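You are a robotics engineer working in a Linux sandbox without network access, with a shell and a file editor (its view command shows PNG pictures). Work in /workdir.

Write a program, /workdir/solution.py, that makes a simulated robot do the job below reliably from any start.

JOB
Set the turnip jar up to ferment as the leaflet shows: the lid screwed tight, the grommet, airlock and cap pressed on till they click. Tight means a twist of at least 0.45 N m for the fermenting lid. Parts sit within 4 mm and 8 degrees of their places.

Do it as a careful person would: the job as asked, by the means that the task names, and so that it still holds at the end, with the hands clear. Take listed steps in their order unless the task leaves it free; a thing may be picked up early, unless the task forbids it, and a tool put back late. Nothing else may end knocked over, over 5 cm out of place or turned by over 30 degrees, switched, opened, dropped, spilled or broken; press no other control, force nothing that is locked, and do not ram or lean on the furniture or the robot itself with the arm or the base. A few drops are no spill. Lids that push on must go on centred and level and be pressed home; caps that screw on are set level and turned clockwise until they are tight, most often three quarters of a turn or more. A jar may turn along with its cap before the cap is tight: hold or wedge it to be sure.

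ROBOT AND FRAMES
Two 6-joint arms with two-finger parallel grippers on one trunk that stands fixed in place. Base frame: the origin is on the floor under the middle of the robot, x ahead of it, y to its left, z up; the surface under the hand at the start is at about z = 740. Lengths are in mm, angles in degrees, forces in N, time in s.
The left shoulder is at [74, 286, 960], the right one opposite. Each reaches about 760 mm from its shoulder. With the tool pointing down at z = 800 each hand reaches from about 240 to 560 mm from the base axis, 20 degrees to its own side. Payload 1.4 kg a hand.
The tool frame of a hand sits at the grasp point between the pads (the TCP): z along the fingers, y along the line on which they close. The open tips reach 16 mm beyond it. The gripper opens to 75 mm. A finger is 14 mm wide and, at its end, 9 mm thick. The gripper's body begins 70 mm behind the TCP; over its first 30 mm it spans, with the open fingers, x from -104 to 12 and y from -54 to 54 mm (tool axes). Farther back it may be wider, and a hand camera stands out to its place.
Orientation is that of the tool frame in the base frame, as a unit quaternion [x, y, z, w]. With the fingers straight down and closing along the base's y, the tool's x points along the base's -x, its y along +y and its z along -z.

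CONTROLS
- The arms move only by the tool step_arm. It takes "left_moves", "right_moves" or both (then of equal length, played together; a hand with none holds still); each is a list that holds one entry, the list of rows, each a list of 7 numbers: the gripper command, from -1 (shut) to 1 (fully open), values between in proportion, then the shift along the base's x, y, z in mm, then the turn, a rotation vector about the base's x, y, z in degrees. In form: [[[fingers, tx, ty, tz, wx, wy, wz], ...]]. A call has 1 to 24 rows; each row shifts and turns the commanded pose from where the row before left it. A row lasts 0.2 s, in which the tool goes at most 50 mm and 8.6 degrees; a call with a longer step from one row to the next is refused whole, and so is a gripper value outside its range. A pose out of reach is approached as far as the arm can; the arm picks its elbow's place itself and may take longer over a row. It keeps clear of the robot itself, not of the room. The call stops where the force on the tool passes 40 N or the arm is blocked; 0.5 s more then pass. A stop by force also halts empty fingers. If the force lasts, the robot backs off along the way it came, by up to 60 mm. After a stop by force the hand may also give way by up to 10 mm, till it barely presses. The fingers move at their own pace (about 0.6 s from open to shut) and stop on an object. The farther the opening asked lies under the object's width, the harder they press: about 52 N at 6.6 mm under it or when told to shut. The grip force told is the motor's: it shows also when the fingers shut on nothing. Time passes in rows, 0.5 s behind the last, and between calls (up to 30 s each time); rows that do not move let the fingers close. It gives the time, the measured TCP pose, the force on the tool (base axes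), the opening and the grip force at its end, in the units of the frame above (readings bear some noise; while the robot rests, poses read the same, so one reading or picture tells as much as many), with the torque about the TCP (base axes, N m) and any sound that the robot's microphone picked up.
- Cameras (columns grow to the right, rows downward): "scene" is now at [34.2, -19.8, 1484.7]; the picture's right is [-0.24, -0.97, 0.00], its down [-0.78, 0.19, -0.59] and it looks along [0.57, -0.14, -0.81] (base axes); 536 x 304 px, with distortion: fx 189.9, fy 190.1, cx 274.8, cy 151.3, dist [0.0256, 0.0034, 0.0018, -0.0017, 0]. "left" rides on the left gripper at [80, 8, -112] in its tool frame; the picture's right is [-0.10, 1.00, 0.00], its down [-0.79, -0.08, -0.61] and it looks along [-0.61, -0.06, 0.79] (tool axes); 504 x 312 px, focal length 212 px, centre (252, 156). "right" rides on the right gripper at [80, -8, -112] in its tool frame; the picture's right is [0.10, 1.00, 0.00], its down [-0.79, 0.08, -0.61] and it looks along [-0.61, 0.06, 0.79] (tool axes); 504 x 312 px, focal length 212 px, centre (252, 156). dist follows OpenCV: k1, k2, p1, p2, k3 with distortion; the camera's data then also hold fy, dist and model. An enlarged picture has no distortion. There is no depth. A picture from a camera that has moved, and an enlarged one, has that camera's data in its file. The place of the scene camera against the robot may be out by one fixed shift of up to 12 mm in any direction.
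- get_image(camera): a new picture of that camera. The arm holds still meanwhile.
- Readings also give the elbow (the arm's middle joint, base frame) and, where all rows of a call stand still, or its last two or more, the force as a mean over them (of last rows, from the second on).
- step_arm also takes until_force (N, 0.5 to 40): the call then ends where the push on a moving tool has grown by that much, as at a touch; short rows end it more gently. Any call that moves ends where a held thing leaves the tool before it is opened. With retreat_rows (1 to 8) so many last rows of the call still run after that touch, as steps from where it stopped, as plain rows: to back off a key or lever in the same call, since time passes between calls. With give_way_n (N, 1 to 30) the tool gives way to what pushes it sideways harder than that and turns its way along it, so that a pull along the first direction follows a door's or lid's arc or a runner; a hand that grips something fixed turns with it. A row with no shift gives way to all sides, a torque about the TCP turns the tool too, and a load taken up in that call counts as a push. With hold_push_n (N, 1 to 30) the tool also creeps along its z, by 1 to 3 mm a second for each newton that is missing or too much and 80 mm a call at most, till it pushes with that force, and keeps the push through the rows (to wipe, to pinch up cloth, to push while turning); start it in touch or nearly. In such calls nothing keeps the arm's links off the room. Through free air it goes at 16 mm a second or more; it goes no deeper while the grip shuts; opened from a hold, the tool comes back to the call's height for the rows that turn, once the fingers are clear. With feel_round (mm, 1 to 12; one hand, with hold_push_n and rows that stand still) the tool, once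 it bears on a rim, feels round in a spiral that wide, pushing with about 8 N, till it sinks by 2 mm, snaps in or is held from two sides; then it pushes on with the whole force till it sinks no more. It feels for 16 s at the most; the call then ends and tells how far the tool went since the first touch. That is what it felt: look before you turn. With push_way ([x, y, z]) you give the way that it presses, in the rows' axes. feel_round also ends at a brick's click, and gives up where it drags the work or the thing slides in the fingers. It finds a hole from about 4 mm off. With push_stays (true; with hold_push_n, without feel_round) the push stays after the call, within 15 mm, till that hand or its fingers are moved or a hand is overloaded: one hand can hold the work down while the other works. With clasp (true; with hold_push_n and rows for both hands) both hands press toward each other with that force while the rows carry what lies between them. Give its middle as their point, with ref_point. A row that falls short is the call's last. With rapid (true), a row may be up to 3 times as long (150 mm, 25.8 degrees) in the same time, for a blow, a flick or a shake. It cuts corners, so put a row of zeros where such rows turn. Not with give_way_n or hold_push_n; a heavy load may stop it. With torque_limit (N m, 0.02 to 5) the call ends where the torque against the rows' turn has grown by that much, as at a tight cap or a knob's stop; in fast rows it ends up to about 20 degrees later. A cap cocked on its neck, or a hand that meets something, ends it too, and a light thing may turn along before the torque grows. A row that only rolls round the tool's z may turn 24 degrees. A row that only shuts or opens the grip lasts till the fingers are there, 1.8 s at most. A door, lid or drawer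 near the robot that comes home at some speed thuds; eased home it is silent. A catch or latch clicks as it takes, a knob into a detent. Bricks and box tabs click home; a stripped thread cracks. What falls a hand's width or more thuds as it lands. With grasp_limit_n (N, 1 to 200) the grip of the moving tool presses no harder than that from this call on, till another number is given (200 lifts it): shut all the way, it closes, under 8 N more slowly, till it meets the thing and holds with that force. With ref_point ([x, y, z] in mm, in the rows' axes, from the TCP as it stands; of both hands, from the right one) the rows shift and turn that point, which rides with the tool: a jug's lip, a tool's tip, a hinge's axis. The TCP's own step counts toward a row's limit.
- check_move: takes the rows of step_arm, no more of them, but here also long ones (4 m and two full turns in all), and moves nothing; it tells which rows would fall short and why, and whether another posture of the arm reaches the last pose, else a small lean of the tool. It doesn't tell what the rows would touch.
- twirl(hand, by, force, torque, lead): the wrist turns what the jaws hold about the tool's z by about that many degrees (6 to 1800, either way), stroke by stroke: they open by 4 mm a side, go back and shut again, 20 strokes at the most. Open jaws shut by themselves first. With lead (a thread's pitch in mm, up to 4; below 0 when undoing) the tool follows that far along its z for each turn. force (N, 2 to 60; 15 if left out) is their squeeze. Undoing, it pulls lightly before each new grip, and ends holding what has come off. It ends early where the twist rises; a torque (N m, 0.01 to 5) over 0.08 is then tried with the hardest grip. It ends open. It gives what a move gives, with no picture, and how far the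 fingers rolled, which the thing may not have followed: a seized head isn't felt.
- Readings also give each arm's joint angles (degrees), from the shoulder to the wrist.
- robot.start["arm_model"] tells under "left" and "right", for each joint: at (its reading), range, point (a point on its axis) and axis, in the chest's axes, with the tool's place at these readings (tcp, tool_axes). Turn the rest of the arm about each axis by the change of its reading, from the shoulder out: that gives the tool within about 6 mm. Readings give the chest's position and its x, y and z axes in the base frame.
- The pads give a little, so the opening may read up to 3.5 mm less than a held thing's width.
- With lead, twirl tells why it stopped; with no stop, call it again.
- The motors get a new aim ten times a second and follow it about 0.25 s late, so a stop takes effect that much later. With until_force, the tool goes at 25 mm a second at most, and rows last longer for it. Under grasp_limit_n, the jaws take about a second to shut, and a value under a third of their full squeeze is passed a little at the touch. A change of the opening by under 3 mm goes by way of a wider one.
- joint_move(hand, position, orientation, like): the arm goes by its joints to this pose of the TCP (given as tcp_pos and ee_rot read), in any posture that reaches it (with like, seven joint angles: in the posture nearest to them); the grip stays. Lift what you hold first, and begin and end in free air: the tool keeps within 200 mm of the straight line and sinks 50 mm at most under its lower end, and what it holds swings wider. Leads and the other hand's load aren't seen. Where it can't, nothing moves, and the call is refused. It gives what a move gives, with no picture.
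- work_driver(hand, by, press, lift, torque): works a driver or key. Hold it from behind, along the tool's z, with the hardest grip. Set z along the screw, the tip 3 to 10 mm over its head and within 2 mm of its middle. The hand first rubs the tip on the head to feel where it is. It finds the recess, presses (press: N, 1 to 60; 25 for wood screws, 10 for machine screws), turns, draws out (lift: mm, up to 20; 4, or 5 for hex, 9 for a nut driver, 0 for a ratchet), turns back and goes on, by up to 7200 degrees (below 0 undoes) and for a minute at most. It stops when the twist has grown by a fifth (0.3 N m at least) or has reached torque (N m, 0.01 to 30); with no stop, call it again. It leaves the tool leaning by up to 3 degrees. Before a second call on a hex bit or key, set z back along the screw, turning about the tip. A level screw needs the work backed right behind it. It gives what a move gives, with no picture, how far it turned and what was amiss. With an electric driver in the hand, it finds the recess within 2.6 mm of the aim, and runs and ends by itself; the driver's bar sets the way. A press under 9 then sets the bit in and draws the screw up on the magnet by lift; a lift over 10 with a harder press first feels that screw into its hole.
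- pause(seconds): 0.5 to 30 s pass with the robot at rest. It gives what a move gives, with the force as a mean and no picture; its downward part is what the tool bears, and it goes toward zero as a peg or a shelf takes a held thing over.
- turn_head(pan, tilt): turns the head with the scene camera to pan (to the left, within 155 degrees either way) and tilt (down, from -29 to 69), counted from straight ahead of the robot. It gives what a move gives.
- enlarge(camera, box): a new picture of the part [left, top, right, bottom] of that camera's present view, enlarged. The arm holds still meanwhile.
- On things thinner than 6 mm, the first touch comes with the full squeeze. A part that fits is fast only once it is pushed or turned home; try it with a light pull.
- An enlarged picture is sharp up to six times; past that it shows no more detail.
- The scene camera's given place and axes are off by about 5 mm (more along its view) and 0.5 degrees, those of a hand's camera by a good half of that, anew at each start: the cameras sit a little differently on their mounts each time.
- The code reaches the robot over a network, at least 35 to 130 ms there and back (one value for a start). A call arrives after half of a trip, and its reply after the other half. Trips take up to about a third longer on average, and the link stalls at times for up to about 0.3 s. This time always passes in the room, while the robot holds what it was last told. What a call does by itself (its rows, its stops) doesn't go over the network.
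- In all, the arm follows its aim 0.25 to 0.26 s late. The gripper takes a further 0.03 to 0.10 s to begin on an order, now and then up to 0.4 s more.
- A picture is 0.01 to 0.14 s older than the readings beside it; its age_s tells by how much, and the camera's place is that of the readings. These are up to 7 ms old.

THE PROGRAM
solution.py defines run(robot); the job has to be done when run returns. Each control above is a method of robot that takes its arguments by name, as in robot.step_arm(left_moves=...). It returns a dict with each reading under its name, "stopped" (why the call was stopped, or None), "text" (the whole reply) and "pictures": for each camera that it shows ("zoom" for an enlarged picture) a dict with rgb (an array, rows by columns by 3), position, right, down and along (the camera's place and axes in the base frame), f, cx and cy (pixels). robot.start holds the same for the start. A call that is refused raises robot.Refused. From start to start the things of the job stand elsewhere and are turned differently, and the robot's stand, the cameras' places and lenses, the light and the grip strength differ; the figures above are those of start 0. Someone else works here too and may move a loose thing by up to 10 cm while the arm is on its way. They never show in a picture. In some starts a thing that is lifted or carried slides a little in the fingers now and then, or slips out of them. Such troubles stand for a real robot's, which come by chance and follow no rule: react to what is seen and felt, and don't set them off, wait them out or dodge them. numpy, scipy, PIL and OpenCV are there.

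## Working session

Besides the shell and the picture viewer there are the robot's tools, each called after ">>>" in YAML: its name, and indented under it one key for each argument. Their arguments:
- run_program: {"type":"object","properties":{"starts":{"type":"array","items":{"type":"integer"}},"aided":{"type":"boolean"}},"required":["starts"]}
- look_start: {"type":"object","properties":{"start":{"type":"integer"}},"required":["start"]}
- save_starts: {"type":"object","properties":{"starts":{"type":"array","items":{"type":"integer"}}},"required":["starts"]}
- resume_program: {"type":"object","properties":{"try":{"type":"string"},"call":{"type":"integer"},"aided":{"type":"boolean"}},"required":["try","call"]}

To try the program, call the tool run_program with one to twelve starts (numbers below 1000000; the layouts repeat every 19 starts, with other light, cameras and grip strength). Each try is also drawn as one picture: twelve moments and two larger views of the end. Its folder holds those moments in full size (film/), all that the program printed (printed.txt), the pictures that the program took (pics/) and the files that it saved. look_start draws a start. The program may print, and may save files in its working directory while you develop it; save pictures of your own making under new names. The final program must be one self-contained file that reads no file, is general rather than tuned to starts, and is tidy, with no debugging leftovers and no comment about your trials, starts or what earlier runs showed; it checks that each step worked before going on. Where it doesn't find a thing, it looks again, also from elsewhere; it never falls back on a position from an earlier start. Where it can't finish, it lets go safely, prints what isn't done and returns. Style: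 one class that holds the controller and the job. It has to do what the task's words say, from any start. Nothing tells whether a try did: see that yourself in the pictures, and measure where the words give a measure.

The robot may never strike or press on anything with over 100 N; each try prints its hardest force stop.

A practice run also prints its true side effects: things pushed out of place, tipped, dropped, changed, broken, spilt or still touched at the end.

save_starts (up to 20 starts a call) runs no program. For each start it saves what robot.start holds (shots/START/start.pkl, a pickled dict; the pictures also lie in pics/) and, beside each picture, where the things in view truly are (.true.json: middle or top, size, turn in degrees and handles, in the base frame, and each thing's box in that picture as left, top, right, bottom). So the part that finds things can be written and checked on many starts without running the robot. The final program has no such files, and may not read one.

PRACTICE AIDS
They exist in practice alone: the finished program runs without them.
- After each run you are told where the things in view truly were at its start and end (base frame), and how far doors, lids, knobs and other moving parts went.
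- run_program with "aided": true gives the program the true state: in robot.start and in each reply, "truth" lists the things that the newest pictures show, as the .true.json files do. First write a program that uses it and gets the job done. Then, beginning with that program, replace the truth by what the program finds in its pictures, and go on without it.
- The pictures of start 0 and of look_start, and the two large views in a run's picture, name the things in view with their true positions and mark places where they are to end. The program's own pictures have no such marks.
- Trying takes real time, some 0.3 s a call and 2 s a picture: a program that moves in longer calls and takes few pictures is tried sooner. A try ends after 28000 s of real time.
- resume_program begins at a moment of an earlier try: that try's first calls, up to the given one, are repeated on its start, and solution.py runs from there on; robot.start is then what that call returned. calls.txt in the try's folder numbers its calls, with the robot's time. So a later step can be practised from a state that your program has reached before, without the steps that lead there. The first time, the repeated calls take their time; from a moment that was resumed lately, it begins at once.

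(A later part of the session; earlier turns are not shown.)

```bash
cd /workdir && sed -n 225,300p src/52_job.py
```

```text
        for degrees in (12, 9, 6):
            tipped = np.array([turn(degrees * dip * np.cross(UP, far)) for dip in dips])
            places = lip + tipped @ (at - lip) + np.outer(outs, far) + np.outer(ups, UP)
            if np.isfinite(strain(inverse(hand, places, tipped @ axes, error))).all():
                break
        for posture, push, press in zip(self.solve(hand, places, tipped @ axes), pushes, presses):
            aim = posture + lean_on(hand, posture, error, arm.load.at, push * far - press * UP)
            self.play(hand, self.tremble(hand, np.linspace(arm.aim, aim, 11)[1:], 5, 1.2))

    def enter(self, hand, at, axes, meet):
        """Feel the part into the mouth of its seat. Tells whether it has sunk in."""
        name = self.arms[hand].load.name
        self.ease(hand, at + (meet + 4) * UP, axes, 2.0, within=1.5)
        if name == 'gasket':
            self.hook_in(hand, at, axes)
            if self.height_over(hand, at) > meet - 4:
                self.hook_in(hand, at, axes)
        else:
            self.play(hand, self.tremble(hand, self.line(hand, at + max(meet - 9, 0) * UP, axes, 1.5), 3))
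        for radius in (2.5, 4.5):
            height = self.height_over(hand, at)
            if height < meet - 4.5:
                break
            self.lean(hand, at + (height - 1) * UP, axes, PARTS[name].feel / 2, PARTS[name].feel, radius, 18)
        return self.height_over(hand, at) < meet - 4.5

    def press_home(self, hand, name, axes, high):
        """Press on a part, which stands so high over its seat, ever harder and then ever lighter, till it clicks.

        The finger tips do it: were the part held, its click would jerk the joint under it open.
        """
        part, snaps = PARTS[name], self.snaps
        at = self.seat(name).at + (SHAPES[name].height / 2 + TIP) * UP - axes @ PAD
        self.ease(hand, at + (high + 7) * UP, axes, 2.5)
        self.open(hand, part.tips)
        posture = self.solve(hand, at, axes)
        for more in (0, 1, 2, 4):
            self.ease(hand, at + (high + 4) * UP, axes, 2.0, within=1.5)
            paths = [self.tremble(hand, self.line(hand, at + UP, axes, 1.5), 3, 1.1)]
            paths += [self.pushing(hand, [posture] * 2, [force] * 2) for force in np.arange(part.press + more) + 1]
            paths += [self.tremble(hand, self.pushing(hand, [posture] * 6, [force] * 6), 3)
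                      for force in (2.5, 1.5, 0.7, 0.0, -0.5)]
            for path in paths:
                if self.snaps == snaps:
                    self.play(hand, path, bearing=True)
            self.relax(hand)
            if self.snaps > snaps:
                return

    def insert(self, hand, axes):
        """Put the part that a hand holds in its place, let go of it, and see that it sits there."""
        load = self.arms[hand].load
        name, part = load.name, PARTS[load.name]
        lower = 14 * (len(self.fitted) - 1) if name == 'weight' else 0
        meet, stop = part.meet - lower, part.stop - lower
        load.tries += 1
        self.tried.append(Data(hand=hand, at=self.seat(name).at + part.stop * UP, axes=axes))
        self.placed = Data(name=name, meet=meet, snaps=self.snaps, looks=0)
        at, axes = self.bring_over(hand, axes, meet)
        if name == 'bell':
            stop = max(stop, self.fitted[6].at[2] + SHAPES['cup'].height / 2 + TIP + 5 - (at + axes @ PAD)[2])
            self.ease(hand, at + (meet + 4) * UP, axes, 2.0, within=1.5)
        elif not self.enter(hand, at, axes, meet) and name != 'gasket':
            raise RuntimeError(f'the {name} does not go in')
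        load.fixed = True
        if name == 'weight':
            at[:2] += (self.jar.at - self.seat(name).at)[:2]
        if part.tips:
            stop = self.height_over(hand, at)
            self.relax(hand)
        elif part.press:
            self.play(hand, self.tremble(hand, self.line(hand, at + stop * UP, axes, 2.5), 5))
            self.lean(hand, at + stop * UP, axes, 0.0, part.press)
            self.relax(hand)
        else:
            self.ease(hand, at + stop * UP, axes, 2.5, within=1.2)
```

```bash
cd /workdir && sed -n 1,360p src/50_job.py
```

```text
# ---------------------------------------------------------------- the controller and the job

class Fermenter:
    """Sets the turnip jar up to ferment. A step that goes wrong raises RuntimeError and is tried again."""

    def __init__(self, robot):
        self.robot, self.now = robot, dict(robot.start)
        self.arms = {hand: Data(aim=self.joints(hand), gap=75.0, friction=FRICTION, load=None, parked=False,
                                way_out=UP) for hand in SIDES}
        self.cameras = {name: Data(error=NO_ERROR, shift=np.zeros(3), colour=None, lens=None,
                                   home=self.joints(name) if name in SIDES else None) for name in (*SIDES, 'scene')}
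        self.sightings, self.things, self.fitted, self.boards, self.missed = [], [], [], [], []
        self.jar = self.handle = self.leaflet = self.edge = self.rack = self.placed = None
        self.calibrated, self.centred, self.tight = [], False, False
        self.to_run_down, self.snaps, self.clicks, self.tried = THREAD, 0, 0, []

    # ------------------------------------------------------------ readings and motion

    def call(self, control, **arguments):
        reply = getattr(self.robot, control)(**arguments)
        self.now.update(reply)
        heard = str(reply.get('heard') or '')
        self.snaps += heard.count('snap') + heard.count('click')
        self.clicks += heard.count('snap') + heard.count('click') - heard.count('pop')
        return reply

    def reading(self, hand):
        return np.array(self.now[hand + '_tcp_pos']), Rotation.from_quat(self.now[hand + '_ee_rot']).as_matrix()

    def joints(self, hand):
        """The joint angles, reckoned from the tool's reading, which is finer than their own."""
        read = np.array(self.now[hand + '_joint angles'])[[0, 1, 3, 4, 5, 6]]
        reckoned = inverse(hand, *self.reading(hand))
        return reckoned if abs(reckoned - read).max() < 1 else read

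    def tool(self, hand):
        """Where the tool truly is."""
        return forward(hand, self.joints(hand), self.cameras[hand].error)

    def gap(self, hand):
        return self.now[hand + '_finger_gap']

    def solve(self, hand, at, axes):
        joints = inverse(hand, at, axes, self.cameras[hand].error)
        if not ((joints > JOINT_LOW + 1) & (joints < JOINT_HIGH - 1)).all():
            raise RuntimeError(f'the {hand} arm does not reach there')
        return joints

    def steps(self, hand, path):
        """The tool's shift and turn from each of these postures to the next."""
        places = forward(hand, np.vstack([self.arms[hand].aim, path]))
        turns = turn_of(places.axes[1:] @ np.swapaxes(places.axes[:-1], 1, 2))
        return np.hstack([np.diff(places.at, axis=0), turns])

    def barred(self, hand, path):
        """Tells whether the robot would hold an arm back from these postures, to keep it off the other one."""
        rows = [[1.0, *step] for step in self.steps(hand, path).tolist()]
        return 'other arm' in self.call('check_move', **{hand + '_moves': [rows]})['text']

    def play(self, hand, path, gaps=None, bearing=False):
        """Tell an arm these joint angles, one to a row. It may be stopped only if it is meant to bear on something."""
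        arm, rows = self.arms[hand], []
        for step, gap in zip(self.steps(hand, path), [arm.gap] * len(path) if gaps is None else gaps):
            count = int(max(norm(step[:3]) / 49, norm(step[3:]) / 8.4)) + 1
            rows += [[float(gap) / 37.5 - 1, *(step / count).tolist()]] * count
            arm.gap = gap
        for first in range(0, len(rows), 24):
            stopped = self.call('step_arm', **{hand + '_moves': [rows[first:first + 24]]})['stopped']
            if stopped:
                arm.aim = self.joints(hand)
                if bearing and 'blocked' in stopped:
                    return
                raise RuntimeError(f'the {hand} arm stopped: {stopped}')
        arm.aim = np.array(path[-1])

    def sweep(self, hand, corners, pace=1.0):
        """Move through these postures in free air, softly, each joint told ahead by as much as it sticks."""
        corners = np.vstack([self.arms[hand].aim, corners])
        steps = np.diff(corners, axis=0)
        ways = np.linalg.norm(np.diff(forward(hand, corners).at, axis=0), axis=1)
        rows = np.maximum.reduce([ways / 28, abs(steps).max(1) / 5, abs(steps[:, 1:4].sum(1)) / 5]) / pace + 1e-3
        marks = np.append(0, np.cumsum(rows))
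        count = int(np.ceil(marks[-1])) + 2
        speeds = np.minimum(np.minimum(np.arange(count), np.arange(count)[::-1]) + 1, 3)
        times = np.cumsum(speeds) / speeds.sum() * marks[-1]
        path = np.array([np.interp(times, marks, joint) for joint in corners.T]).T
        ahead = np.clip(np.diff(path, axis=0, prepend=corners[:1]) / 0.04, -1, 1) * self.friction(hand, path)
        self.play(hand, np.vstack([path + ahead, path[-1] + ahead[-1], path[-1]]))
        self.arms[hand].aim = self.joints(hand)

    def friction(self, hand, joints):
        """Half the band (degrees) in which each joint sticks; it is wider the farther the arm reaches."""
        reach = np.linalg.norm(forward(hand, joints).at[..., :2] - [60, 300 * SIDES[hand]], axis=-1, keepdims=True)
        return self.arms[hand].friction * (1 + np.array([0, 0.0016, 0.0006, 0.0006, 0, 0]) * (reach - 480))

    def tremble(self, hand, path, fading=8, strength=1.3):
        """A path with a tremor on it that keeps the joints from sticking, and that fades out at its end."""
        path = np.vstack([path, np.repeat(path[-1:], fading + 1, axis=0)])
        sizes = np.concatenate([np.full(len(path) - fading - 1, strength), np.linspace(strength, 0.7, fading), [0]])
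        wave = np.where((np.arange(len(path)) + 1) // 2 % 2, -1.0, 1.0) * sizes
        return path + np.outer(wave, SHAKE * self.friction(hand, path[-1]))

    def line(self, hand, at, axes, step):
        """Postures along the straight line from the tool's aim to a pose."""
        here = forward(hand, self.arms[hand].aim, self.cameras[hand].error)
        turned = turn_of(axes @ here.axes.T)
        count = int(max(norm(at - here.at), 3 * norm(turned)) / step) + 1
        shares = np.arange(1, count + 1) / count
        return self.solve(hand, here.at + np.outer(shares, at - here.at),
                          np.array([turn(share * turned) @ here.axes for share in shares]))

    def ease(self, hand, at, axes, step=3.5, within=np.inf, free=True):
        """Bring the tool to a pose exactly. In free air the aim is then tied to where the arm came to rest."""
        for _ in range(3):
            self.play(hand, self.tremble(hand, self.line(hand, at, axes, step)))
            if free and self.now[hand + '_force'][2] > 6:
                raise RuntimeError(f'the {hand} hand has met something')
            if free:
                self.arms[hand].aim = self.joints(hand)
            if norm((self.tool(hand).at - at) * [1, 1, 0.5]) < within:
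                break

    def relax(self, hand):
        """Stop pushing, without pulling: aim the arm at where it is."""
        self.play(hand, np.linspace(self.arms[hand].aim, self.joints(hand), 4)[1:], bearing=True)

    def shift(self, hand, by, pace=1.0):
        """Move the tool straight, by as much of this shift as the arm can."""
        here = forward(hand, self.arms[hand].aim, self.cameras[hand].error)
        path = inverse(hand, here.at + np.outer(np.arange(1, 9) / 8, by), here.axes, self.cameras[hand].error)
        reached = ((path > JOINT_LOW + 1) & (path < JOINT_HIGH - 1)).all(1) & (path[:, 2] > 18)
        if reached[0]:
            self.sweep(hand, path[np.cumprod(reached) > 0], pace)

    def withdraw(self, hand):
        arm = self.arms[hand]
        way, arm.way_out = arm.way_out, UP
        self.shift(hand, 50 * way, 0.35)

    def open(self, hand, gap):
        arm = self.arms[hand]
        if abs(arm.gap - min(gap, 75)) > 0.5:
            self.play(hand, [arm.aim] * 3, [min(gap, 75)] * 3)
        arm.load = None

    def shut(self, hand, width):
        """Close the fingers gently on something of this width, then with their whole force."""
        arm = self.arms[hand]
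        gaps = [*np.arange(arm.gap - 6, max(width - 4, 1), -6), 0, 0, 0]
        self.play(hand, [arm.aim] * len(gaps), gaps)
        if not width - 5 < self.gap(hand) < width + 3:
            raise RuntimeError(f"the fingers shut to {self.gap(hand)} mm, not on {width:.0f}")

    # ------------------------------------------------------------ keeping clear

    def ground(self, points):
        """Height of the table, a board or the gasket's rack under these points."""
        height = np.full(np.shape(points)[:-1], TABLE)
        for board in self.boards:
            height[(abs((points - board.at) @ board.axes)[..., :2] < [130, 120]).all(-1)] = TABLE + BOARD
        if self.rack is not None:
            height[np.linalg.norm((points - self.rack)[..., :2], axis=-1) < 47] = TABLE + 2 * BOARD
        return height

    def furniture(self):
        """All that stands still: the robot's stand, the table, the boards and the leaflet."""
        found = [block((0, 0, 565), (178, 700, 300)), block((500, -760, 900), (700, 130, 600))]
        found.append(block(((self.edge or 200) + 500, 0, TABLE - 50), (500, 900, 50)))
        found += [block(board.at, (130, 120, BOARD), board.axes) for board in self.boards]
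        if self.boards:
            grey = self.boards[1]
            found += [block(grey.at + grey.axes @ [*spot, BOARD], size) for spot, *size in PEGS]
        if self.rack is not None:
            found.append(block([*self.rack[:2], TABLE + BOARD], (47, BOARD)))
        if self.leaflet is not None:
            sheet = self.leaflet.axes @ about(1, LEAFLET_LEAN)
            found.append(block(self.leaflet.at + sheet @ [25, 0, 150], (30, 215, 160), sheet))
        return found

    def obstacles(self, hand, *but):
        """What an arm must keep clear of, but for these things."""
        found = self.furniture() + [block((100, -440 * SIDES[hand], 1200), (240, 195, 340))]
        if not self.arms[OTHER[hand]].parked:
            found += arm_blocks(self.tool(OTHER[hand]))
        for thing in self.things + self.fitted[3:] + [self.jar]:
            if thing is not None and all(thing is not other for other in but):
                found += blocks_of(thing.name, thing)
        if self.handle is not None and all(other != 'handle' for other in but if isinstance(other, str)):
            found.append(handle_block(self.jar, self.handle))
        return found

    def room(self, hand, postures):
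        """For each posture, the least room around the arm and what it holds."""
        arm = self.arms[hand]
        balls = hand_balls(max(arm.gap, self.gap(hand)))
        if arm.load:
            rings = ring_points(arm.load.name, arm.load)[::2]
            balls = np.vstack([balls, np.column_stack([rings, np.ones(len(rings))])])
        return clearances(forward(hand, postures, self.cameras[hand].error), balls, self.obstacles(hand)).min(1)

    def travel(self, hand, goal):
        """Go to a posture by the shortest way that keeps well clear of everything."""
        error, start, loaded = self.cameras[hand].error, self.arms[hand].aim, self.arms[hand].load is not None
        ends = forward(hand, np.array([start, goal]), error)
        if abs(goal - start).max() < 0.5:
            return

        def detours(k):
            inward = -unit((ends.at[k] - [60, 300 * SIDES[hand], 0]) * [1, 1, 0])
            ways = [up * UP + back * inward for up in (40, 90, 150, 220) for back in (0, 60, 130)]
            postures = inverse(hand, ends.at[k] + ways, ends.axes[k], error)
            return [[]] + [[posture] for posture in postures[np.isfinite(strain(postures))]]

        def shortfall(route):
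            postures = np.vstack([np.linspace(a, b, int(abs(b - a).max() / 1.5) + 2) for a, b in zip(route, route[1:])])
            room, at = self.room(hand, postures), forward(hand, postures, error).at
            near_ends = [room[k] - 1 + 0.2 * np.linalg.norm(at - at[k], axis=1) for k in (0, -1)]
            return (np.minimum(np.minimum(*near_ends), 24) - room).max()

        def length(route):
            beyond_table = np.maximum(self.edge + 60 - forward(hand, route).at[1:-1, 0], 0).sum() if loaded else 0
            return np.linalg.norm(np.diff(route, axis=0) * [1, 1, 0.7, 0.5, 0.4, 0.3], axis=1).sum() + beyond_table

        high = [[], *([inverse(hand, [60, 300 * SIDES[hand], 1080] + 330 * level(heading), tool(heading, 35))]
                      for heading in SIDES[hand] * np.array([-45, -15, 15]))]
        routes = [np.array([start, *a, *b, *c, goal]) for a, b, c in itertools.product(detours(0), high, detours(1))]
        routes.sort(key=length)
        tried = []
        for route in routes[:30] + routes[30::4]:
            tried.append((shortfall(route), route))
            if tried[-1][0] <= 0:
                break
        lack, route = min(tried, key=lambda pair: pair[0])
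        if lack > 10:
            raise RuntimeError(f'no clear way for the {hand} arm')
        self.arms[hand].parked = False
        self.sweep(hand, route[1:], 0.8 if loaded else 1.1)

    def park(self, hand):
        side = SIDES[hand]
        if not self.arms[hand].parked:
            self.travel(hand, inverse(hand, np.array([290, 375 * side, 1100]), tool(12 * side, 35)))
            self.arms[hand].parked = True
        if not self.arms[hand].load:
            self.open(hand, 75)

    # ------------------------------------------------------------ looking

    def base_of(self, name):
        camera = self.cameras[name]
        return camera_base(name, camera, self.joints(name) if name in SIDES else None, camera.error)

    def snap(self, name, points=None):
        """A picture, enlarged around these points if any, with its camera given in the frame that it rides on."""
        camera = self.cameras[name]
        if points is None:
            picture = dict(self.call('get_image', camera=name)['pictures'][name])
        else:
            base, size = self.base_of(name), camera.lens.size
            pixels = project(camera.lens, (points - base.at) @ base.axes).clip(0, size)
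            half = size * np.clip((np.ptp(pixels, axis=0) / size).max(), 1 / 6, 1) / 2
            middle = np.clip((pixels.min(0) + pixels.max(0)) / 2, half, size - half)
            box = [float(x) for x in (*(middle - half), *(middle + half))]
            picture = dict(self.call('enlarge', camera=name, box=box)['pictures']['zoom'])
        if camera.home is None:
            camera.home = np.array(picture['position'], float)
        at, axes = self.reading(name) if name in SIDES else (camera.home, np.eye(3))
        picture['position'] = (picture['position'] - at) @ axes + camera.shift
        for key in ('right', 'down', 'along'):
            picture[key] = picture[key] @ axes
        if points is None:
            camera.colour = table_colour_in(picture['rgb']) if camera.colour is None else camera.colour
            camera.lens = lens_of(picture)
        return picture

    def look(self, name, points=None):
        """A view of the room, with the fingers masked."""
        view, base = make_view(self.snap(name, points), self.cameras[name].colour), self.base_of(name)
        if name in SIDES:
            hide_hand(view, self.gap(name))
        view.eye, view.axes = base.at + base.axes @ view.eye, view.axes @ base.axes.T
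        return view

    def shows(self, name, points):
        """The share of these points that lie in a camera's field, clear of its fingers."""
        lens, base = self.cameras[name].lens, self.base_of(name)
        lens = Data(**vars(lens), hidden=np.zeros(lens.size[::-1], np.float32))
        hide_hand(lens, self.gap(name))
        return in_sight(lens, project(lens, (points - base.at) @ base.axes)).mean()

    def others(self, but=None):
        """Names and poses of what may hide a thing."""
        found = [(thing.name, thing) for thing in self.things + self.fitted if thing is not but]
        if self.jar is not None and but is not self.jar:
            found.append(stacked(['jar', 'turnips'], self.jar)[1])
        for hand, arm in self.arms.items():
            if arm.load and arm.load is not but:
                found.append((arm.load.name, self.load_pose(hand)))
        return found

    def new_thing(self, name, seen):
        """A thing at rest, with the height that its middle should have and the doubt about that."""
        tilt, height = min(rest_poses(name), key=lambda rest: abs(rest[0] - angle(seen.axis, UP)))
        rim = ring_points(name, seen, 5.0)
        under = self.ground(rim[rim[:, 2] < rim[:, 2].min() + 0.3 * height + 2])
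        flat = np.ptp(under) < 1 and abs(tilt - angle(seen.axis, UP)) < 9
        thing = Data(name=name, at=seen.at, axis=seen.axis, height=under.mean() + height, doubt=0.7 if flat else 5.0,
                     upright=flat and tilt == 0, sure=name != 'bell')
        if name == 'jar':
            thing.height, thing.doubt, thing.upright = TABLE + height, 0.7, True
        elif on_jar(seen):
            thing.height, thing.doubt, thing.upright = seen.at[2], 20.0, False
        return thing

    def note(self, name, view, seen, thing):
        """Keep a sighting, to tell the camera's error from."""
        base, far = self.base_of(name), norm(seen.at - view.eye)
        across = 0.5 + 0.0015 * far if name in SIDES else 1.5
        along = far * (0.006 + 0.2 / SHAPES[thing.name].radius * far / 200 if name in SIDES else 0.2)
        lean = np.hypot(np.sqrt(np.trace(seen.spread[3:, 3:])), np.radians(0.6))
        self.sightings.append(Data(
            camera=name, joints=self.joints(name) if name in SIDES else np.zeros(6), thing=thing,
            at=(seen.at - base.at) @ base.axes, axis=seen.axis @ base.axes,
            weights=frame(seen.at - view.eye).T / np.array([[across], [across], [along]]),
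            upright=(name in SIDES and thing.upright) / lean))

    def overview(self, areas):
        """The table from above, with the arms out of the way, from pictures of these areas (x, y and half sizes)."""
        for hand in SIDES:
            self.park(hand)
        base, pictures = self.base_of('scene'), []
        for x, y, deep, wide in areas:
            corners = np.array([(x + a, y + b, TABLE) for a in (-deep, deep) for b in (-wide, wide)])
            picture = self.snap('scene', corners)
            picture['position'] = base.at + picture['position']
            pictures.append(dict(picture, **{key: base.axes @ picture[key] for key in ('right', 'down', 'along')}))
        return top_view(pictures, self.cameras['scene'].colour)

    def survey(self):
        """Look over the table with the scene camera, and bring the map of it up to date."""
        top = self.overview([(x, y, 150, 200) for x in (560, 310) for y in (0, 370, -370)]
                            + [(790, y, 130, 330) for y in (290, -290)])
        self.leaflet, self.edge = find_leaflet(top), table_edge(top)
        self.boards = [find_board(top, white) for white in (True, False)]
        self.rack = self.boards[0].at + self.boards[0].axes @ [55, -55, 0]
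        self.survey_jar(top, allowed_ground(top, self.leaflet, self.edge))
        allowed = self.open_ground(top)
        for name in PARTS:
            self.survey_parts(name, top, allowed)

    def glance(self):
        """Survey the table anew if anything on it has been moved."""
        top = self.overview([(480, y, 230, 290) for y in (270, -270)])
        if not all(self.in_place(thing, top) for thing in self.things + [self.jar]):
            self.survey()

    def in_place(self, thing, top):
        """Tells whether the view from above shows a thing where it was, or could not show it there for the jar."""
```

```bash
cd /workdir && sed -n 360,700p src/50_job.py
```

```text
        """Tells whether the view from above shows a thing where it was, or could not show it there for the jar."""
        if thing is self.jar:
            seen = fit(['jar', 'turnips'], thing, top, self.others(thing), 6.0, 1.0, (6.0, 6.0, 4.0))
            return seen.score > 0.4 and norm((seen.at - thing.at)[:2]) < 12
        seen = fit(thing.name, thing, top, self.others(thing), 5.0, 5.0, 5.0)
        sight = thing.at + np.linspace(0, 0.4, 20)[:, None] * (top.eye - thing.at)
        stack = [each for part in [self.jar, *self.fitted[4:]] for each in blocks_of(part.name, part)]
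        hidden = distance_to(stack, sight).min() < 3
        return hidden or seen.evidence > 0.07 and norm(seen.at - thing.at) < 9

    def open_ground(self, view):
        """Mask of where a picture may show loose parts."""
        allowed = allowed_ground(view, self.leaflet, self.edge)
        for name, at in stacked(['jar', 'turnips'], self.jar)[1:] + [(part.name, part) for part in self.fitted]:
            fill(view, allowed, ring_points(name, at, 2.0), 0.0)
        return allowed

    def survey_jar(self, top, allowed):
        """Find the jar: where it was, if it is still there, or else by the colour of the turnips."""
        if self.jar is not None and self.in_place(self.jar, top):
            heading, plain = find_handle(top, self.jar)
            self.handle = heading if plain > 0.02 else self.handle
            return
        found = [find_jar(top, pose(spot + (SEATS['jar'] - SEATS['turnips']) * UP), 30.0, height=12.0)
                 for spot in patches('turnips', top, allowed)[:4]]
        seen = max(found, key=lambda each: each.evidence, default=None)
        if seen is None or seen.score < 0.45:
            raise RuntimeError('the jar is not to be seen')
        self.handle = find_handle(top, seen)[0]
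        seen.at = on_plane(top, project(top, seen.at), TABLE + SEATS['jar'])
        self.jar = self.jar or seen
        self.move_jar((seen.at - self.jar.at) * [1, 1, 0])
        self.note('scene', top, seen, self.jar)

    def move_jar(self, by):
        for part in self.fitted:
            part.at = part.at + by
        self.jar = self.new_thing('jar', pose(self.jar.at + by))

    def survey_parts(self, name, top, allowed):
        """Find the loose parts of one kind. One that is not seen is taken to be hidden where it was."""
        known = [thing for thing in self.things if thing.name == name]
        wanted = ORDER[len(self.fitted):].count(name)
        still = [thing for thing in known if self.in_place(thing, top)]
        if len(still) < wanted:
            for seen in find_part(name, top, allowed, self.ground, [stacked(['jar', 'turnips'], self.jar)[1]]):
                refuted = sum(norm(seen.at - at) < 12 for at in self.missed) > 1
                if len(still) < wanted and not refuted and all(norm(seen.at - thing.at) > 20 for thing in still):
                    still.append(self.new_thing(name, seen))
                    self.note('scene', top, seen, still[-1])
        still += [thing for thing in known if all(norm(thing.at - other.at) > 20 for other in still)]
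        self.things = [thing for thing in self.things if thing.name != name] + still[:wanted]

    def missing(self):
        """The kinds of which fewer loose parts are known than are still to be fitted."""
        known = [thing.name for thing in self.things]
        return [name for name in PARTS if known.count(name) < ORDER[len(self.fitted):].count(name)]

    def vantage(self, point, dislike, distances=(150.0, 200.0, 260.0)):
        """Take a hand to where its camera sees a point, along a line of sight that is little disliked."""
        grid = np.meshgrid(np.arange(-110, 111, 10.0), np.arange(-10, 51, 10.0), distances, (0.1, 0.45))
        heading, tilt, far, up = (each.ravel() for each in grid)
        axes, options = tool(heading, tilt), []
        for hand in SIDES:
            lens = self.cameras[hand].lens
            sight = (axes @ unit(lens.axes[2] - up[:, None] * lens.axes[1])[..., None])[..., 0]
            eye = point - far[:, None] * sight
            postures = inverse(hand, eye - axes @ lens.eye, axes, self.cameras[hand].error)
            cost = strain(postures) + dislike(sight) + far / 100 + self.arms[hand].parked
            if norm((point - self.jar.at)[:2]) > 55:
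                line = point + np.linspace(0, 1, 12)[:, None, None] * (eye - point)
                cost += 8 * ramp(distance_to(blocks_of('jar', self.jar), line).min(0), 15, -5)
            reached = np.isfinite(cost)
            if reached.any():
                cost = cost[reached] + 20 * ramp(self.room(hand, postures[reached]), 35, 10)
                options.append((cost.min(), hand, postures[reached][cost.argmin()]))
        cost, hand, posture = min(options, key=lambda option: option[0], default=(np.inf, None, None))
        if cost > 20:
            raise RuntimeError('no hand can look there')
        self.park(OTHER[hand])
        self.travel(hand, posture)
        return hand

    def seek(self, names):
        """Look for missing parts of these kinds with the hand cameras: behind the jar first, then all over the table."""
        behind = self.jar.at + 105 * unit((self.jar.at - self.cameras['scene'].home) * [1, 1, 0])
        spots = [(*behind[:2], side, 90) for side in (-1, 1)]
        spots += [(x, y, 0, 130) for y in (-110, 110, -320, 320, -500, 500) for x in (self.edge + 110, 590)]
        for x, y, side, reach in spots:
            wanted, spot = [name for name in self.missing() if name in names], np.array([x, y, TABLE + 15])
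            if not wanted:
                return
            try:
                hand = self.vantage(spot, lambda sight: 6 * (1 + sight[:, 2]) + 2 * side * sight[:, 1], (230.0, 290.0))
            except RuntimeError:
                continue
            view = self.look(hand, np.array([spot + reach * level(heading) for heading in range(0, 360, 45)]))
            allowed = self.open_ground(view)
            for name in wanted:
                for seen in find_part(name, view, allowed, self.ground, self.others()):
                    apart = all(norm(seen.at - thing.at) > 20 for thing in self.things)
                    if name in self.missing() and seen.score > 0.6 and apart:
                        self.things.append(self.new_thing(name, seen))

    def calibrate(self, hand):
        """Learn the arm's friction, where its camera sits, and how far it is from its readings."""
        side, camera, arm = SIDES[hand], self.cameras[hand], self.arms[hand]
        bands = []
        for k, (at, heading, tilt) in enumerate((((400, 320, 980), 0, 15), ((450, 170, 1010), -35, 40))):
            posture = inverse(hand, np.array(at) * [1, side, 1], tool(side * heading, tilt))
            self.travel(hand, posture)
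            if k == 0:
                self.find_mount(hand)
            rests = []
            for way in (1, -1):
                self.play(hand, posture + np.outer([1.5, 3, 3.5, 2.7, 1.8, 0.9, 0], way * SHAKE))
                rests.append(self.joints(hand))
            bands.append((rests[0] - rests[1]) * SHAKE / 2 / self.friction(hand, posture))
            self.sight_things(hand, 45.0 if k == 0 else 15.0)
        arm.friction = FRICTION * np.clip((sum(bands) + 1) / 3, 0.7, 1.4)
        self.calibrated.append(hand)

    def find_mount(self, hand):
        camera, views, gaps = self.cameras[hand], [], []
        self.snap(hand)
        for gap in (0, 75):
            self.open(hand, gap)
            here = self.tool(hand)
            corners = np.array([(0, y, z) for y in (-55, 55) for z in (25, -40)])
            views.append(make_view(self.snap(hand, here.at + corners @ here.axes.T), camera.colour))
            gaps.append(self.gap(hand))
        shift, agreeing = camera_shift(views, gaps)
        if agreeing > 50:
            camera.shift = camera.shift + shift
        self.snap(hand)

    def sight_things(self, hand, reach):
        """Look at the things that are in view, the plainest first, and adjust the cameras by each."""
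        plain = ['gasket', 'follower', 'cap', 'weight', 'jar', 'lid', 'cup', 'grommet', 'bell']
        for thing in sorted(self.things + [self.jar], key=lambda thing: plain.index(thing.name)):
            if norm(thing.at - self.tool(hand).at) > 450 or self.shows(hand, ring_points(thing.name, thing)) < 0.85:
                continue
            view = self.look(hand, around(thing.name, thing, reach + 8))
            if thing is self.jar:
                seen = find_jar(view, thing, reach, 0.15 * reach, 30.0)
            else:
                guess = search(thing.name, thing, view, reach + 5)[0]
                seen = fit(thing.name, guess, view, self.others(thing), 0.1 * reach + 4, 12.0, 30.0)
            if seen.score > 0.62 and seen.seen > 0.6:
                self.note(hand, view, seen, thing)
                adjust(self.cameras, self.sightings)
                reach = max(0.6 * reach, 12.0)

    def inspect(self, hand, thing, anew=True):
        """A close look at a loose part. Returns it as it truly lies."""
        name, others = thing.name, self.others(thing)
        view = self.look(hand, around(name, thing, 18.0 if anew else 6.0))
        guesses = [search(name, thing, view, 20.0)[0] if anew else thing]
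        if anew:
            guesses += resting_guesses(name, view.eye, guesses[0].at, float(self.ground(thing.at)))
        seen = best_fit(name, guesses, view, others, 5.0 if anew else 3.0, 6.0, 0.09)
        seen = fit(name, seen, view, others, 1.5, 10.0, 10.0)
        if seen.score < 0.55 or seen.seen < 0.3:
            self.forget(thing)
            self.missed.append(thing.at)
            raise RuntimeError(f'the {name} is not where it was seen')
        sure = thing.sure and abs(seen.axis @ thing.axis) > 0.8 and norm(seen.at - thing.at) < 15
        if name == 'bell':
            closed_end = thing.axis if sure else closed_end_of(seen, view)
            if closed_end is not None:
                seen.axis, sure = seen.axis * np.sign(seen.axis @ closed_end), True
        if norm(seen.at - thing.at) > 8 or angle(seen.axis, thing.axis) > 25:
            self.forget(thing)
            thing = self.new_thing(name, seen)
            self.things.append(thing)
        if anew:
            self.note(hand, view, seen, thing)
            adjust(self.cameras, self.sightings)
            base, last = self.base_of(hand), self.sightings[-1]
            seen = pose(base.at + base.axes @ last.at, base.axes @ last.axis)
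        thing.at, thing.axis, thing.sure = seen.at, seen.axis, sure or name != 'bell'
        if thing.doubt < 1 and abs(thing.at[2] - thing.height) < 4:
            sight = thing.at - view.eye
            thing.at = thing.at + 0.6 * sight * (thing.height - thing.at[2]) / min(sight[2], -60)
        if thing.upright and angle(thing.axis, UP) < 4:
            thing.axis = UP
        return thing

    def forget(self, thing):
        self.things = [other for other in self.things if other is not thing]

    def load_pose(self, hand):
        here, load = self.tool(hand), self.arms[hand].load
        return pose(here.at + here.axes @ load.at, here.axes @ load.axis)

    def check_load(self, hand):
        """See how the part now sits in the fingers."""
        load, here, guess = self.arms[hand].load, self.tool(hand), self.load_pose(hand)
        if self.gap(hand) < load.hold.width - 6:
            raise RuntimeError(f'the {load.name} has slipped out')
        view, others = self.look(hand, around(load.name, guess, 8.0)), self.others(load)
        play = here.axes @ np.diag(np.square([4.0, 0.7, 4.0])) @ here.axes.T
        seen = fit(load.name, guess, view, others, 3.0, 8.0, play)
        if seen.score < 0.7:
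            pad = here.at + here.axes @ PAD
            for pivot in (turn(degrees * here.axes[:, 1]) for degrees in (0, -15, 15, -35, 35)):
                start = pose(pad + pivot @ (guess.at - pad), pivot @ guess.axis)
                start.at += here.axes @ ((search(load.name, start, view, 10.0)[0].at - start.at) @ here.axes * [1, 0, 1])
                other = fit(load.name, start, view, others, 4.0, 10.0, play)
                seen = other if other.evidence > seen.evidence + 0.06 else seen
        if seen.score < 0.55:
            raise RuntimeError(f'the {load.name} is not to be seen in the fingers')
        load.at, load.axis = (seen.at - here.at) @ here.axes, seen.axis @ here.axes

    # ------------------------------------------------------------ planning grips

    def grips(self, name, at, but=None, fitting=False):
        """Cost of each way to hold a part at a pose (by hand, hold and tilt), and the best heading for it."""
        part, ways = PARTS[name], holds(name)
        costs = np.full((2, len(ways), len(TILTS), len(HEADINGS)), np.inf)
        tilts, headings = np.meshgrid(TILTS, HEADINGS, indexing='ij')
        for (h, hand), (k, hold) in itertools.product(enumerate(SIDES), enumerate(ways)):
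            error = self.cameras[hand].error
            place, axes = grip_on(at, hold, headings, tilts)
            usable = (axes[..., 2, 2] < (0.05 if fitting else -0.25)) & (abs(axes[..., 2, 1]) < 0.4)
            usable &= (abs(tilts) == 90) | (hold.roll == 0)
            place, axes = place[usable], axes[usable]
            if not len(place):
                continue
            rise = rise_over(name, at, hold) + 8
            if fitting:
                rise = max(part.meet + 14 - part.stop, rise * (part.tips > 0) + 8)
            postures = inverse(hand, place, axes, error)
            cost = (strain(postures) + strain(inverse(hand, place + rise * UP, axes, error))) / 2
            cost += 8 * axes[:, 2, 1] ** 2 + 3 * (fitting and hold.level != ways[0].level) + (hold.roll != 0)
            for tried in self.tried:
                if tried.hand == hand and norm(tried.at - at.at) < 15:
                    cost += 3 * ramp(degrees_apart(axes, tried.axes), 40, 10)
            reached = np.isfinite(cost)
            if reached.any():
                cost[reached] += self.crowding(hand, postures[reached], min(hold.width + 16, 75), but, on_jar(at))
            costs[h, k][usable] = cost
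        if fitting:
            costs += ((((TILTS - 30) / 25) ** 2).clip(0, 4) + 8 * ((TILTS > part.tilt) | (TILTS < -10)))[:, None]
        return Data(cost=costs.min(-1), heading=HEADINGS[costs.argmin(-1)], all=costs)

    def crowding(self, hand, postures, gap, but, at_jar):
        """The cost of how little room the hand has in these grips. Its tips may just touch the ground."""
        place, balls = forward(hand, postures, self.cameras[hand].error), hand_balls(gap)
        room = clearances(place, balls, self.obstacles(hand, but))
        if at_jar:
            return lack_of(room[:, 16:].min(1))
        tips = place.at[:, None] + balls[:4, :3] @ np.swapaxes(place.axes, 1, 2)
        nearby = self.ground(tips[:, :, None] + [15 * level(heading) for heading in range(0, 360, 60)])
        at_edge = (nearby > tips[..., 2:] - 1).any(1).mean(1)
        room[:, :4] = 2 * room[:, :4] + 13
        room[:, 16:] -= 7
        room[:, 35:38] += 4
        return lack_of(room.min(1)) + 8 * at_edge

    def free_spots(self, name, but):
        """Some flat, open places at which a part can be put down."""
        radius = max(SHAPES[name].radius, SHAPES[name].height / 2)
        grid = np.array([(x, y, 0) for x in np.arange(self.edge + radius + 22, 600, 12.0) for y in range(-420, 421, 12)])
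        heights = self.ground(grid[:, None] + [(radius + 16) * level(heading) for heading in range(0, 360, 30)])
        grid[:, 2] = heights.max(1)
        raised = [each for each in self.obstacles('left', but) if len(each.half) == 2 or each.half[0] < 100]
        room = distance_to(raised, grid + 10 * UP) - radius
        good = (np.ptp(heights, axis=1) < 1) & (room > 18)
        grid, room = grid[good], room[good]
        wishes = [(self.edge + 50, 0), (self.edge + 50, 170), (self.edge + 50, -170), (420, 290), (420, -290), (460, 0)]
        best = {int(np.argmin(np.linalg.norm(grid[:, :2] - wish, axis=1) + 3 * np.maximum(60 - room, 0))) for wish in wishes}
        return [grid[k] for k in sorted(best)]

    def stopovers(self, name, but):
        """Ways to put a part down so as to grip it anew: the pose to let go in, and the costs of both grips."""
        found, lean = [], PARTS[name].lean
        for spot, (tilt, height) in itertools.product(self.free_spots(name, but), rest_poses(name)):
            lying = 0 < tilt < 180
            for heading in range(0, 360, 45) if lying else [0]:
                rest = pose(spot + height * UP, about(2, heading) @ about(1, tilt) @ UP)
                again = self.grips(name, rest, but)
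                risk = 6.0 if (name, tilt == 0) in (('cup', True), ('cap', False)) else 1.0 * (tilt > 0)
                found.append(Data(at=rest, put=again, again=again, risk=risk))
                if lying:
                    leans = [(heading, tilt + 18)] * (name == 'grommet' and tilt == 90)
                else:
                    leans = [(way, lean) for way in range(0, 360, 90) if tilt == 0 and lean]
                for way, leaning in leans:
                    loose = pose(spot, about(2, way) @ about(1, leaning) @ UP)
                    loose.at[2] += spot[2] - ring_points(name, loose)[:, 2].min()
                    found.append(Data(at=loose, put=self.grips(name, loose, but), again=again, risk=risk + 2))
        return found

    def choose(self, name, costs, but=None, regrip=False):
        """Of the grips that have these costs, the best for taking a part to the jar, by way of stopovers if need be."""
        seat = self.seat(name)
        seat.at = seat.at + PARTS[name].stop * UP
        there = self.grips(name, seat, but, fitting=True)
        onward, stopovers = [there.cost], []
        if regrip or (costs + there.cost).min() > 6.5:
            stopovers = self.stopovers(name, but)
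            for _ in range(3):
                least = np.min(onward, axis=0)
                onward = [there.cost] + [7 + stop.risk + stop.put.cost + (stop.again.cost + least).min()
                                         for stop in stopovers]
        total = costs + np.array(onward)
        total[0] += 50 * regrip
        if not np.isfinite(total.min()):
            raise RuntimeError(f'no way to bring the {name} to the jar')
        goal, *grip = np.unravel_index(total.argmin(), total.shape)
        grip, stop = tuple(grip), stopovers[goal - 1] if goal else Data(at=seat, put=there)
        hold, tilt = holds(name)[grip[1]], TILTS[grip[2]]
        return Data(grip=grip, hand=list(SIDES)[grip[0]], hold=hold, tilt=tilt, stopover=stop.at if goal else None,
                    cost=total.min(), axes_there=grip_on(stop.at, hold, stop.put.heading[grip], tilt)[1])

    def plan(self, thing, near=None):
        """How to grip a loose part; a hand that is near it already is preferred as it stands."""
        costs = self.grips(thing.name, thing, thing).all
        for k, hold in enumerate(holds(thing.name) if near else ()):
            apart = degrees_apart(grip_on(thing, hold, *np.meshgrid(HEADINGS, TILTS))[1], self.tool(near).axes)
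            costs[list(SIDES).index(near), k] += np.minimum(apart / 40, 1.0) ** 2 - 1.5
        plan = self.choose(thing.name, costs.min(-1), thing)
        plan.axes = grip_on(thing, plan.hold, HEADINGS[costs[plan.grip].argmin()], plan.tilt)[1]
        return plan

    def plan_onward(self, hand):
        """Where to take the part that a hand holds. It is gripped anew if it sits badly or has failed to go on."""
        load, ways = self.arms[hand].load, holds(self.arms[hand].load.name)
        misses = [norm((tool_at(load, hold, np.eye(3)))) + 99 * (hold.roll != load.hold.roll) for hold in ways]
        k = int(np.argmin(misses))
        axis = (tool(0, TILTS) @ about(2, ways[k].roll))[:, 2]
        off = np.degrees(np.arccos(np.clip(axis @ load.axis, -1, 1)))
        costs = np.full((2, len(ways), len(TILTS)), np.inf)
        costs[list(SIDES).index(hand), k] = np.where(off < off.min() + 6, off / 3, np.inf)
        off_centre = norm(np.cross(PAD - load.at, load.axis)) > 5.5 and load.name == 'weight'
        return self.choose(load.name, costs, regrip=off_centre or load.tries > 1)
```

```bash
cd /workdir && cat src/95_dev.py build.sh tmp/ed.py tmp/seg.sh; cat src/32_survey.py | sed -n 150,230p
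```

```text
# ================================================================ DEV HARNESS (not in final)
import pickle, time, traceback, zlib, base64, builtins
np.set_printoptions(precision=1, suppress=True, linewidth=200)
LOG, VIEWS, TROUBLES = [], [], []
DEV = Data(bot=None, n=0, t0=time.process_time(), last=None, out=None, fits=[])
def short(t): return t['name'].split()[0] if 'board' in t['name'] else t['name'].split()[-1]
def true_of(name, at):
    c = [t for t in (DEV.bot.now.get('truth') or []) if short(t) == name]
    if not c: return None
    t = min(c, key=lambda t: norm(at - t['centre']))
    return Data(at=np.array(t['centre']) + (21.5 * level(t['yaw']) if name == 'jar' else 0), tilt=t['tilt'], yaw=t['yaw'])
def say(*a): builtins.print(f"[{DEV.n}]", *a, file=DEV.out, flush=True)
def print(*a):
    say('>>', *a); TROUBLES.append(f"{DEV.n}:" + ' '.join(map(str, a)).replace('Trouble: ', '').replace('the ', '')[:60])
def versus(name, at):
    t = true_of(name, at.at)
    return f'{at.at} T{angle(at.axis, UP):.1f}' + (f' err{at.at - t.at} T{t.tilt} y{t.yaw:.0f}' if t else '')
def wrap_method(name, after, before=None):
    old = getattr(Fermenter, name)
    def new(self, *a, **k):
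        if before: before(self, *a, **k)
        try:
            r = old(self, *a, **k)
        except Exception as e:
            if not getattr(e, 'told', 0):
                e.told = 1; say('RAISE', name, repr(e)[:150], sc())
                if not isinstance(e, RuntimeError): say(traceback.format_exc()[-700:])
            raise
        after(self, r, *a, **k); return r
    setattr(Fermenter, name, new)
def a_call(self, r, control, **k):
    DEV.n += 1
    slim = dict(r, pictures={c: {a: b for a, b in p.items() if a != 'rgb'} for c, p in r.get('pictures', {}).items()})
    LOG.append((control, k, slim))
    if r.get('stopped'): say('STOPPED', r['stopped'][:150])
    if r.get('heard'): say('HEARD', r['heard'], r.get('left_force' if 'left_moves' in k else 'right_force'))
wrap_method('call', a_call)
def a_look(self, v, name, *a, **k):
    v.n = DEV.n; DEV.fits = []
    VIEWS.append(dict(n=DEV.n, camera=name, eye=v.eye, axes=v.axes, colour=self.cameras[name].colour, hidden=zlib.compress(np.uint8(v.hidden).tobytes()), fits=[]))
wrap_method('look', a_look)
_fit = fit
def fit(names, start, view, others=(), *a, **k):
    r = _fit(names, start, view, others, *a, **k); DEV.last = (names, r, view, others); DEV.fits.append(r)
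    if VIEWS and getattr(view, 'n', -1) == VIEWS[-1]['n']:
        VIEWS[-1]['fits'].append((names, pose(start.at, start.axis), [(n, pose(o.at, o.axis)) for n, o in others], a, r))
    return r
_hollow = hollowness
def hollowness(bell, view, end):
    r = _hollow(bell, view, end); say('hollow %.2f' % r, 'end', end, 'at %.0f' % angle(view.eye - bell.at, end)); return r
def sc(f=None): f = f or (DEV.last and DEV.last[1]); return 'sc%.2f/%.2f' % (f.score, f.seen) if f else ''
def yaws(self): return [(short(x), x['centre'][2], x['yaw']) for x in self.now.get('truth') or [] if short(x) in ('lid', 'jar')]
def checkpoint(self, *a):
    state = {k: v for k, v in vars(self).items() if k not in ('robot', 'now')}
    pickle.dump(state, open(f'state_{DEV.n:03d}.pkl', 'wb'))
    say('--- step', len(self.fitted), (ORDER + ['end'])[len(self.fitted)], '%.0fs' % self.now['time_s'], 'cpu%.0f' % (time.process_time() - DEV.t0))
def listing(s): return ' '.join(t.name[:3] + ('' if t.axis[2] > .9 else '_T%.0f' % angle(t.axis, UP)) for t in s.things)
wrap_method('step', lambda *a: None, checkpoint)
wrap_method('survey', lambda s, r: say('survey', listing(s), 'jar', s.jar.at, s.handle))
wrap_method('seek', lambda s, r, n: say('seek', listing(s)))
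wrap_method('calibrate', lambda s, r, h: say('calib', h, s.cameras[h].error[:9], s.cameras[h].shift, s.arms[h].friction * 10, len(s.sightings)))
wrap_method('inspect', lambda s, r, h, t, **k: say('inspect', t.name, sc(), versus(t.name, r)))
def a_load(s, r, h):
    l = s.arms[h].load
    say('load', sc(max(DEV.fits, key=lambda f: f.evidence)), 'n%d gap' % len(DEV.fits), s.gap(h), l.at, 'phi%.0f' % heading_of(-l.axis[[2, 0]]), versus(l.name, s.load_pose(h)))
wrap_method('check_load', a_load)
wrap_method('refit', lambda s, r, v, t, *a, **k: say('refit', t.name, sc(), versus(t.name, DEV.last[1]), (t.at - s.jar.at)[:2] if t.name == 'follower' else ''))
wrap_method('sight_jar', lambda s, r, h: say('sight', DEV.last[0], sc(), versus(DEV.last[0], DEV.last[1])))
def hd(axes): return heading_of(-axes[:, 0] + axes[:, 2])
def plan_text(r): return f'{r.hand} L{r.hold.level:.0f} a{r.hold.aside:.0f} r{r.hold.roll:.0f} tilt{r.tilt:.0f} cost{r.cost:.1f} to hd{hd(r.axes_there):.0f} ' + (f'STOPOVER {r.stopover.at} {r.stopover.axis}' if r.stopover else '')
wrap_method('pick', lambda *a: None, lambda s, t, r: say('pick', t.name, 'hd%.0f' % hd(r.axes), plan_text(r)))
wrap_method('plan_onward', lambda s, r, h: say('onward', plan_text(r)))
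wrap_method('vantage', lambda s, r, *a: say('vantage', r, s.tool(r).at))
wrap_method('enter', lambda s, r, h, at, axes, meet: say('enter', r, s.tool(h).at - at, meet))
def a_lean(s, r, h, at, axes, before, force, radius=0.0, rows=4):
    if rows > 1: say('  lean', force, radius or '', s.tool(h).at - at, s.now[h + '_force'], versus(s.arms[h].load.name, s.load_pose(h)))
wrap_method('lean', a_lean)
def stackz(s): return [(short(x)[:3], x['centre'][2], x['tilt']) for x in s.now.get('truth') or [] if short(x) in ('grommet', 'cup', 'cap') and x['centre'][2] > 880]
wrap_method('press_home', lambda s, r, h, name, axes, high: say('press_home', name, 'high%.1f' % high, 'clicks', s.clicks, stackz(s)))
wrap_method('grasp', lambda s, r, h, t, hold, axes, **k: say('grasp', t.name, 'gap', s.gap(h), (s.tool(h).at - tool_at(t, hold, axes)), s.now[h + '_force']))
wrap_method('sight_placed', lambda s, r, h: say('confirm', s.placed.name, sc(r[0]), 'off', r[0].at - r[1].at, versus(s.placed.name, r[0])))
wrap_method('stroke', lambda s, r, h, way, *a: say('stroke', h, 'first%.0f span%.0f tilt%.0f' % (way.first, way.span, way.tilt), 'turned%.0f' % r[0], r[1], yaws(s)))
wrap_method('plan_hold', lambda s, r: say('hold', {k: (v if k == 'hand' else round(float(v), 1)) for k, v in vars(r).items() if k != 'place'}))
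wrap_method('hold_handle', lambda s, r, h: say('handle gap', s.gap(h.hand), yaws(s)))
wrap_method('barred', lambda s, r, *a: r and say('barred'))
wrap_method('attempt', lambda *a: None)
RESUME = None
def run(robot):
    DEV.out = open('dev.txt', 'w')
    DEV.bot = b = Fermenter(robot)
    if RESUME:
        DEV.n = RESUME[0]
        vars(b).update(pickle.loads(zlib.decompress(base64.b64decode(RESUME[1]))))
        for h in SIDES:
            vars(b).setdefault('placed', None)
            b.play(h, b.tremble(h, b.arms[h].aim[None])); off = b.joints(h) - b.arms[h].aim
            if abs(off).max() > 1: say('RESYNC', h, off)
            b.arms[h].aim = b.joints(h)
    try:
        globals().get('experiment', Fermenter.work)(b)
    except Exception:
        builtins.print(traceback.format_exc()[-900:])
    finally:
        say('END cpu%.0f' % (time.process_time() - DEV.t0))
        builtins.print(' | '.join(TROUBLES)[-400:])
        pickle.dump(dict(log=LOG, views=VIEWS, first=RESUME[0] if RESUME else 0), open('log.pkl', 'wb'))
#!/bin/bash
# build.sh | build.sh final | build.sh resume runs/X/state_N.pkl [experiment.py]
cd /workdir; cat src/[0-8]*.py > solution.py
if [ "$1" != final ]; then
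  cat src/95_dev.py >> solution.py
  if [ "$1" = resume ]; then
    python - "$2" >> solution.py <<'P'
import sys, zlib, base64, re
print('RESUME =', (int(re.findall(r'state_(\d+)', sys.argv[1])[0]), base64.b64encode(zlib.compress(open(sys.argv[1], 'rb').read())).decode()))
P
    [ -n "$3" ] && cat "$3" >> solution.py
  elif [ -n "$1" ]; then cat "$1" >> solution.py
  fi
fi
python -c "import ast;ast.parse(open('solution.py').read())"; wc -l solution.py
A,J,K,D='src/40_arm.py','src/50_job.py','src/52_job.py','src/95_dev.py'
def sub(f,a,b,n=1):
    s=open(f).read(); assert s.count(a)==n,(f,a[:60],s.count(a)); open(f,'w').write(s.replace(a,b))
def method(f,name,new):
    s=open(f).read(); a=s.index(f'    def {name}('); import re
    m=re.compile(r'\n(?=    def |    # ---|\ndef )').search(s,a+10); b=m.start()+1 if m else len(s)
    open(f,'w').write(s[:a]+new.strip('\n')+'\n\n'+s[b:] if s[b:b+1]!='\n' else s[:a]+new.strip('\n')+'\n\n'+s[b:])
#!/bin/bash
# seg.sh RUN a b [width]
awk -F'[][]' -v a=$2 -v b=$3 '$2>=a && $2<=b' /workdir/runs/$1/dev.txt | sed 's/np.float64//g; s/RuntimeError//' | cut -c1-${4:-170}
        if best is None or found.merit > best.merit:
            best = found
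        if best.score > enough:
            break
    return best


def allowed_ground(view, leaflet, edge):
    """Mask of where a picture shows the table top, in front of the leaflet and beside it."""
    mask = np.zeros(view.hidden.shape, np.float32)
    corners = np.array([(x, y, z) for x in (edge, 780) for y in (-620, 620) for z in (TABLE + 2, TABLE + 70)])
    outline = np.vstack([np.linspace(a, b, 12) for a, b in itertools.combinations(corners, 2)])
    fill(view, mask, outline[(outline - view.eye) @ view.axes[2] > 20], 1.0)
    sheet = leaflet_points(np.linspace(-212, 212, 9)[:, None], np.linspace(10, 305, 6)) @ leaflet.axes.T + leaflet.at
    sheet = sheet[(sheet - view.eye) @ view.axes[2] > 20]
    if len(sheet) > 2:
        fill(view, mask, sheet, 0.0)
    return mask * (1 - view.hidden)


def find_jar(view, guess, reach, lean=1.0, height=3.0, others=()):
    """The jar in a picture: roughly by the turnips in it, then by its glass."""
    inside, play, found = stacked(['jar', 'turnips'], guess)[1][1], (30.0, 30.0, height), []
    for start in [*search('turnips', inside, view, reach, count=2), inside]:
        start = fit('turnips', start, view, others, 10.0, lean, play)
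        start = pose(start.at + guess.at - inside.at, guess.axis)
        found.append(fit(['jar', 'turnips'], start, view, others, 5.0, lean, play))
    return fit('jar', max(found, key=lambda seen: seen.evidence), view, others, 2.0, lean, play)


HANDLE = np.array([(58, 22), (72, 22), (84, 13), (88, 0), (88, -16), (84, -28), (72, -38), (58, -38)], float)


def find_handle(view, jar):
    """Heading of the jar's handle, which is greener than what lies beside it."""
    tint = np.float32(view.tone @ np.float32(SHAPES['jar'].tint))
    headings = np.arange(0, 360, 1.0)
    at = lambda turned, grow: sample(tint, project(view, np.array(
        [jar.at + np.outer(HANDLE[:, 0] + grow, level(h + turned)) + np.outer(HANDLE[:, 1], UP) for h in headings])))
    ridge = np.maximum(*(at(0, 0) - np.maximum(at(*a), at(*b)) for a, b in (((9, 0), (-9, 0)), ((0, 13), (0, -13)))))
    score = np.clip(ridge, -0.05, 0.12).mean(1)
    score = sum(np.roll(score, k) for k in range(-3, 4)) / 7
    return float(headings[score.argmax()]), float(score.max())


def find_part(name, view, allowed, ground, others):
    """The places where a picture of the table shows a part, the likeliest first."""
    height = SHAPES[name].height / 2
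    spots = patches(name, view, allowed)[:4]
    if name == 'lid':
        spots = [on_plane(view, view.size * share, TABLE + height + 4) for share in itertools.product(
            (0.2, 0.4, 0.6, 0.8), (0.35, 0.7))]
        spots = sorted((search(name, pose(spot), view, 150.0)[0] for spot in spots), key=lambda place: -place.score)
        spots = [spot.at for spot in spots[:4]]
    found = []
    for spot in spots:
        guesses = resting_guesses(name, view.eye, spot, float(ground(spot)))
        place = best_fit(name, guesses, view, others, height=6.0, favour=0.12 if name == 'cup' else 0.05, enough=0.85)
        if place.merit > 0.07 and sample(allowed, project(view, place.at)[None])[0] > 0.5:
            if all(norm(place.at - other.at) > SHAPES[name].radius for other in found):
                found.append(place)
    return sorted(found, key=lambda place: -place.merit)


def hollowness(bell, view, end):
    """How much darker the middle of one end of the bell is than its rim."""
    circle = np.array([level(heading) for heading in range(0, 360, 15)]) @ frame(end).T
    rings = bell.at + SHAPES['bell'].height / 2 * end + np.array([2.5, 5.0, 7.0, 9.7])[:, None, None] * circle
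    blue = sample(view.rgb[..., 2], project(view, rings))
    return 1 - np.percentile(blue[:3], 25) / np.median(blue[3])


def closed_end_of(bell, view):
    """The way that the bell's closed end points, if the picture shows one of its ends well enough."""
    end = bell.axis * np.sign((view.eye - bell.at) @ bell.axis)
    if angle(view.eye - bell.at - SHAPES['bell'].height / 2 * end, end) > 58:
        return None
    return -end if hollowness(bell, view, end) > 0.35 else end
```

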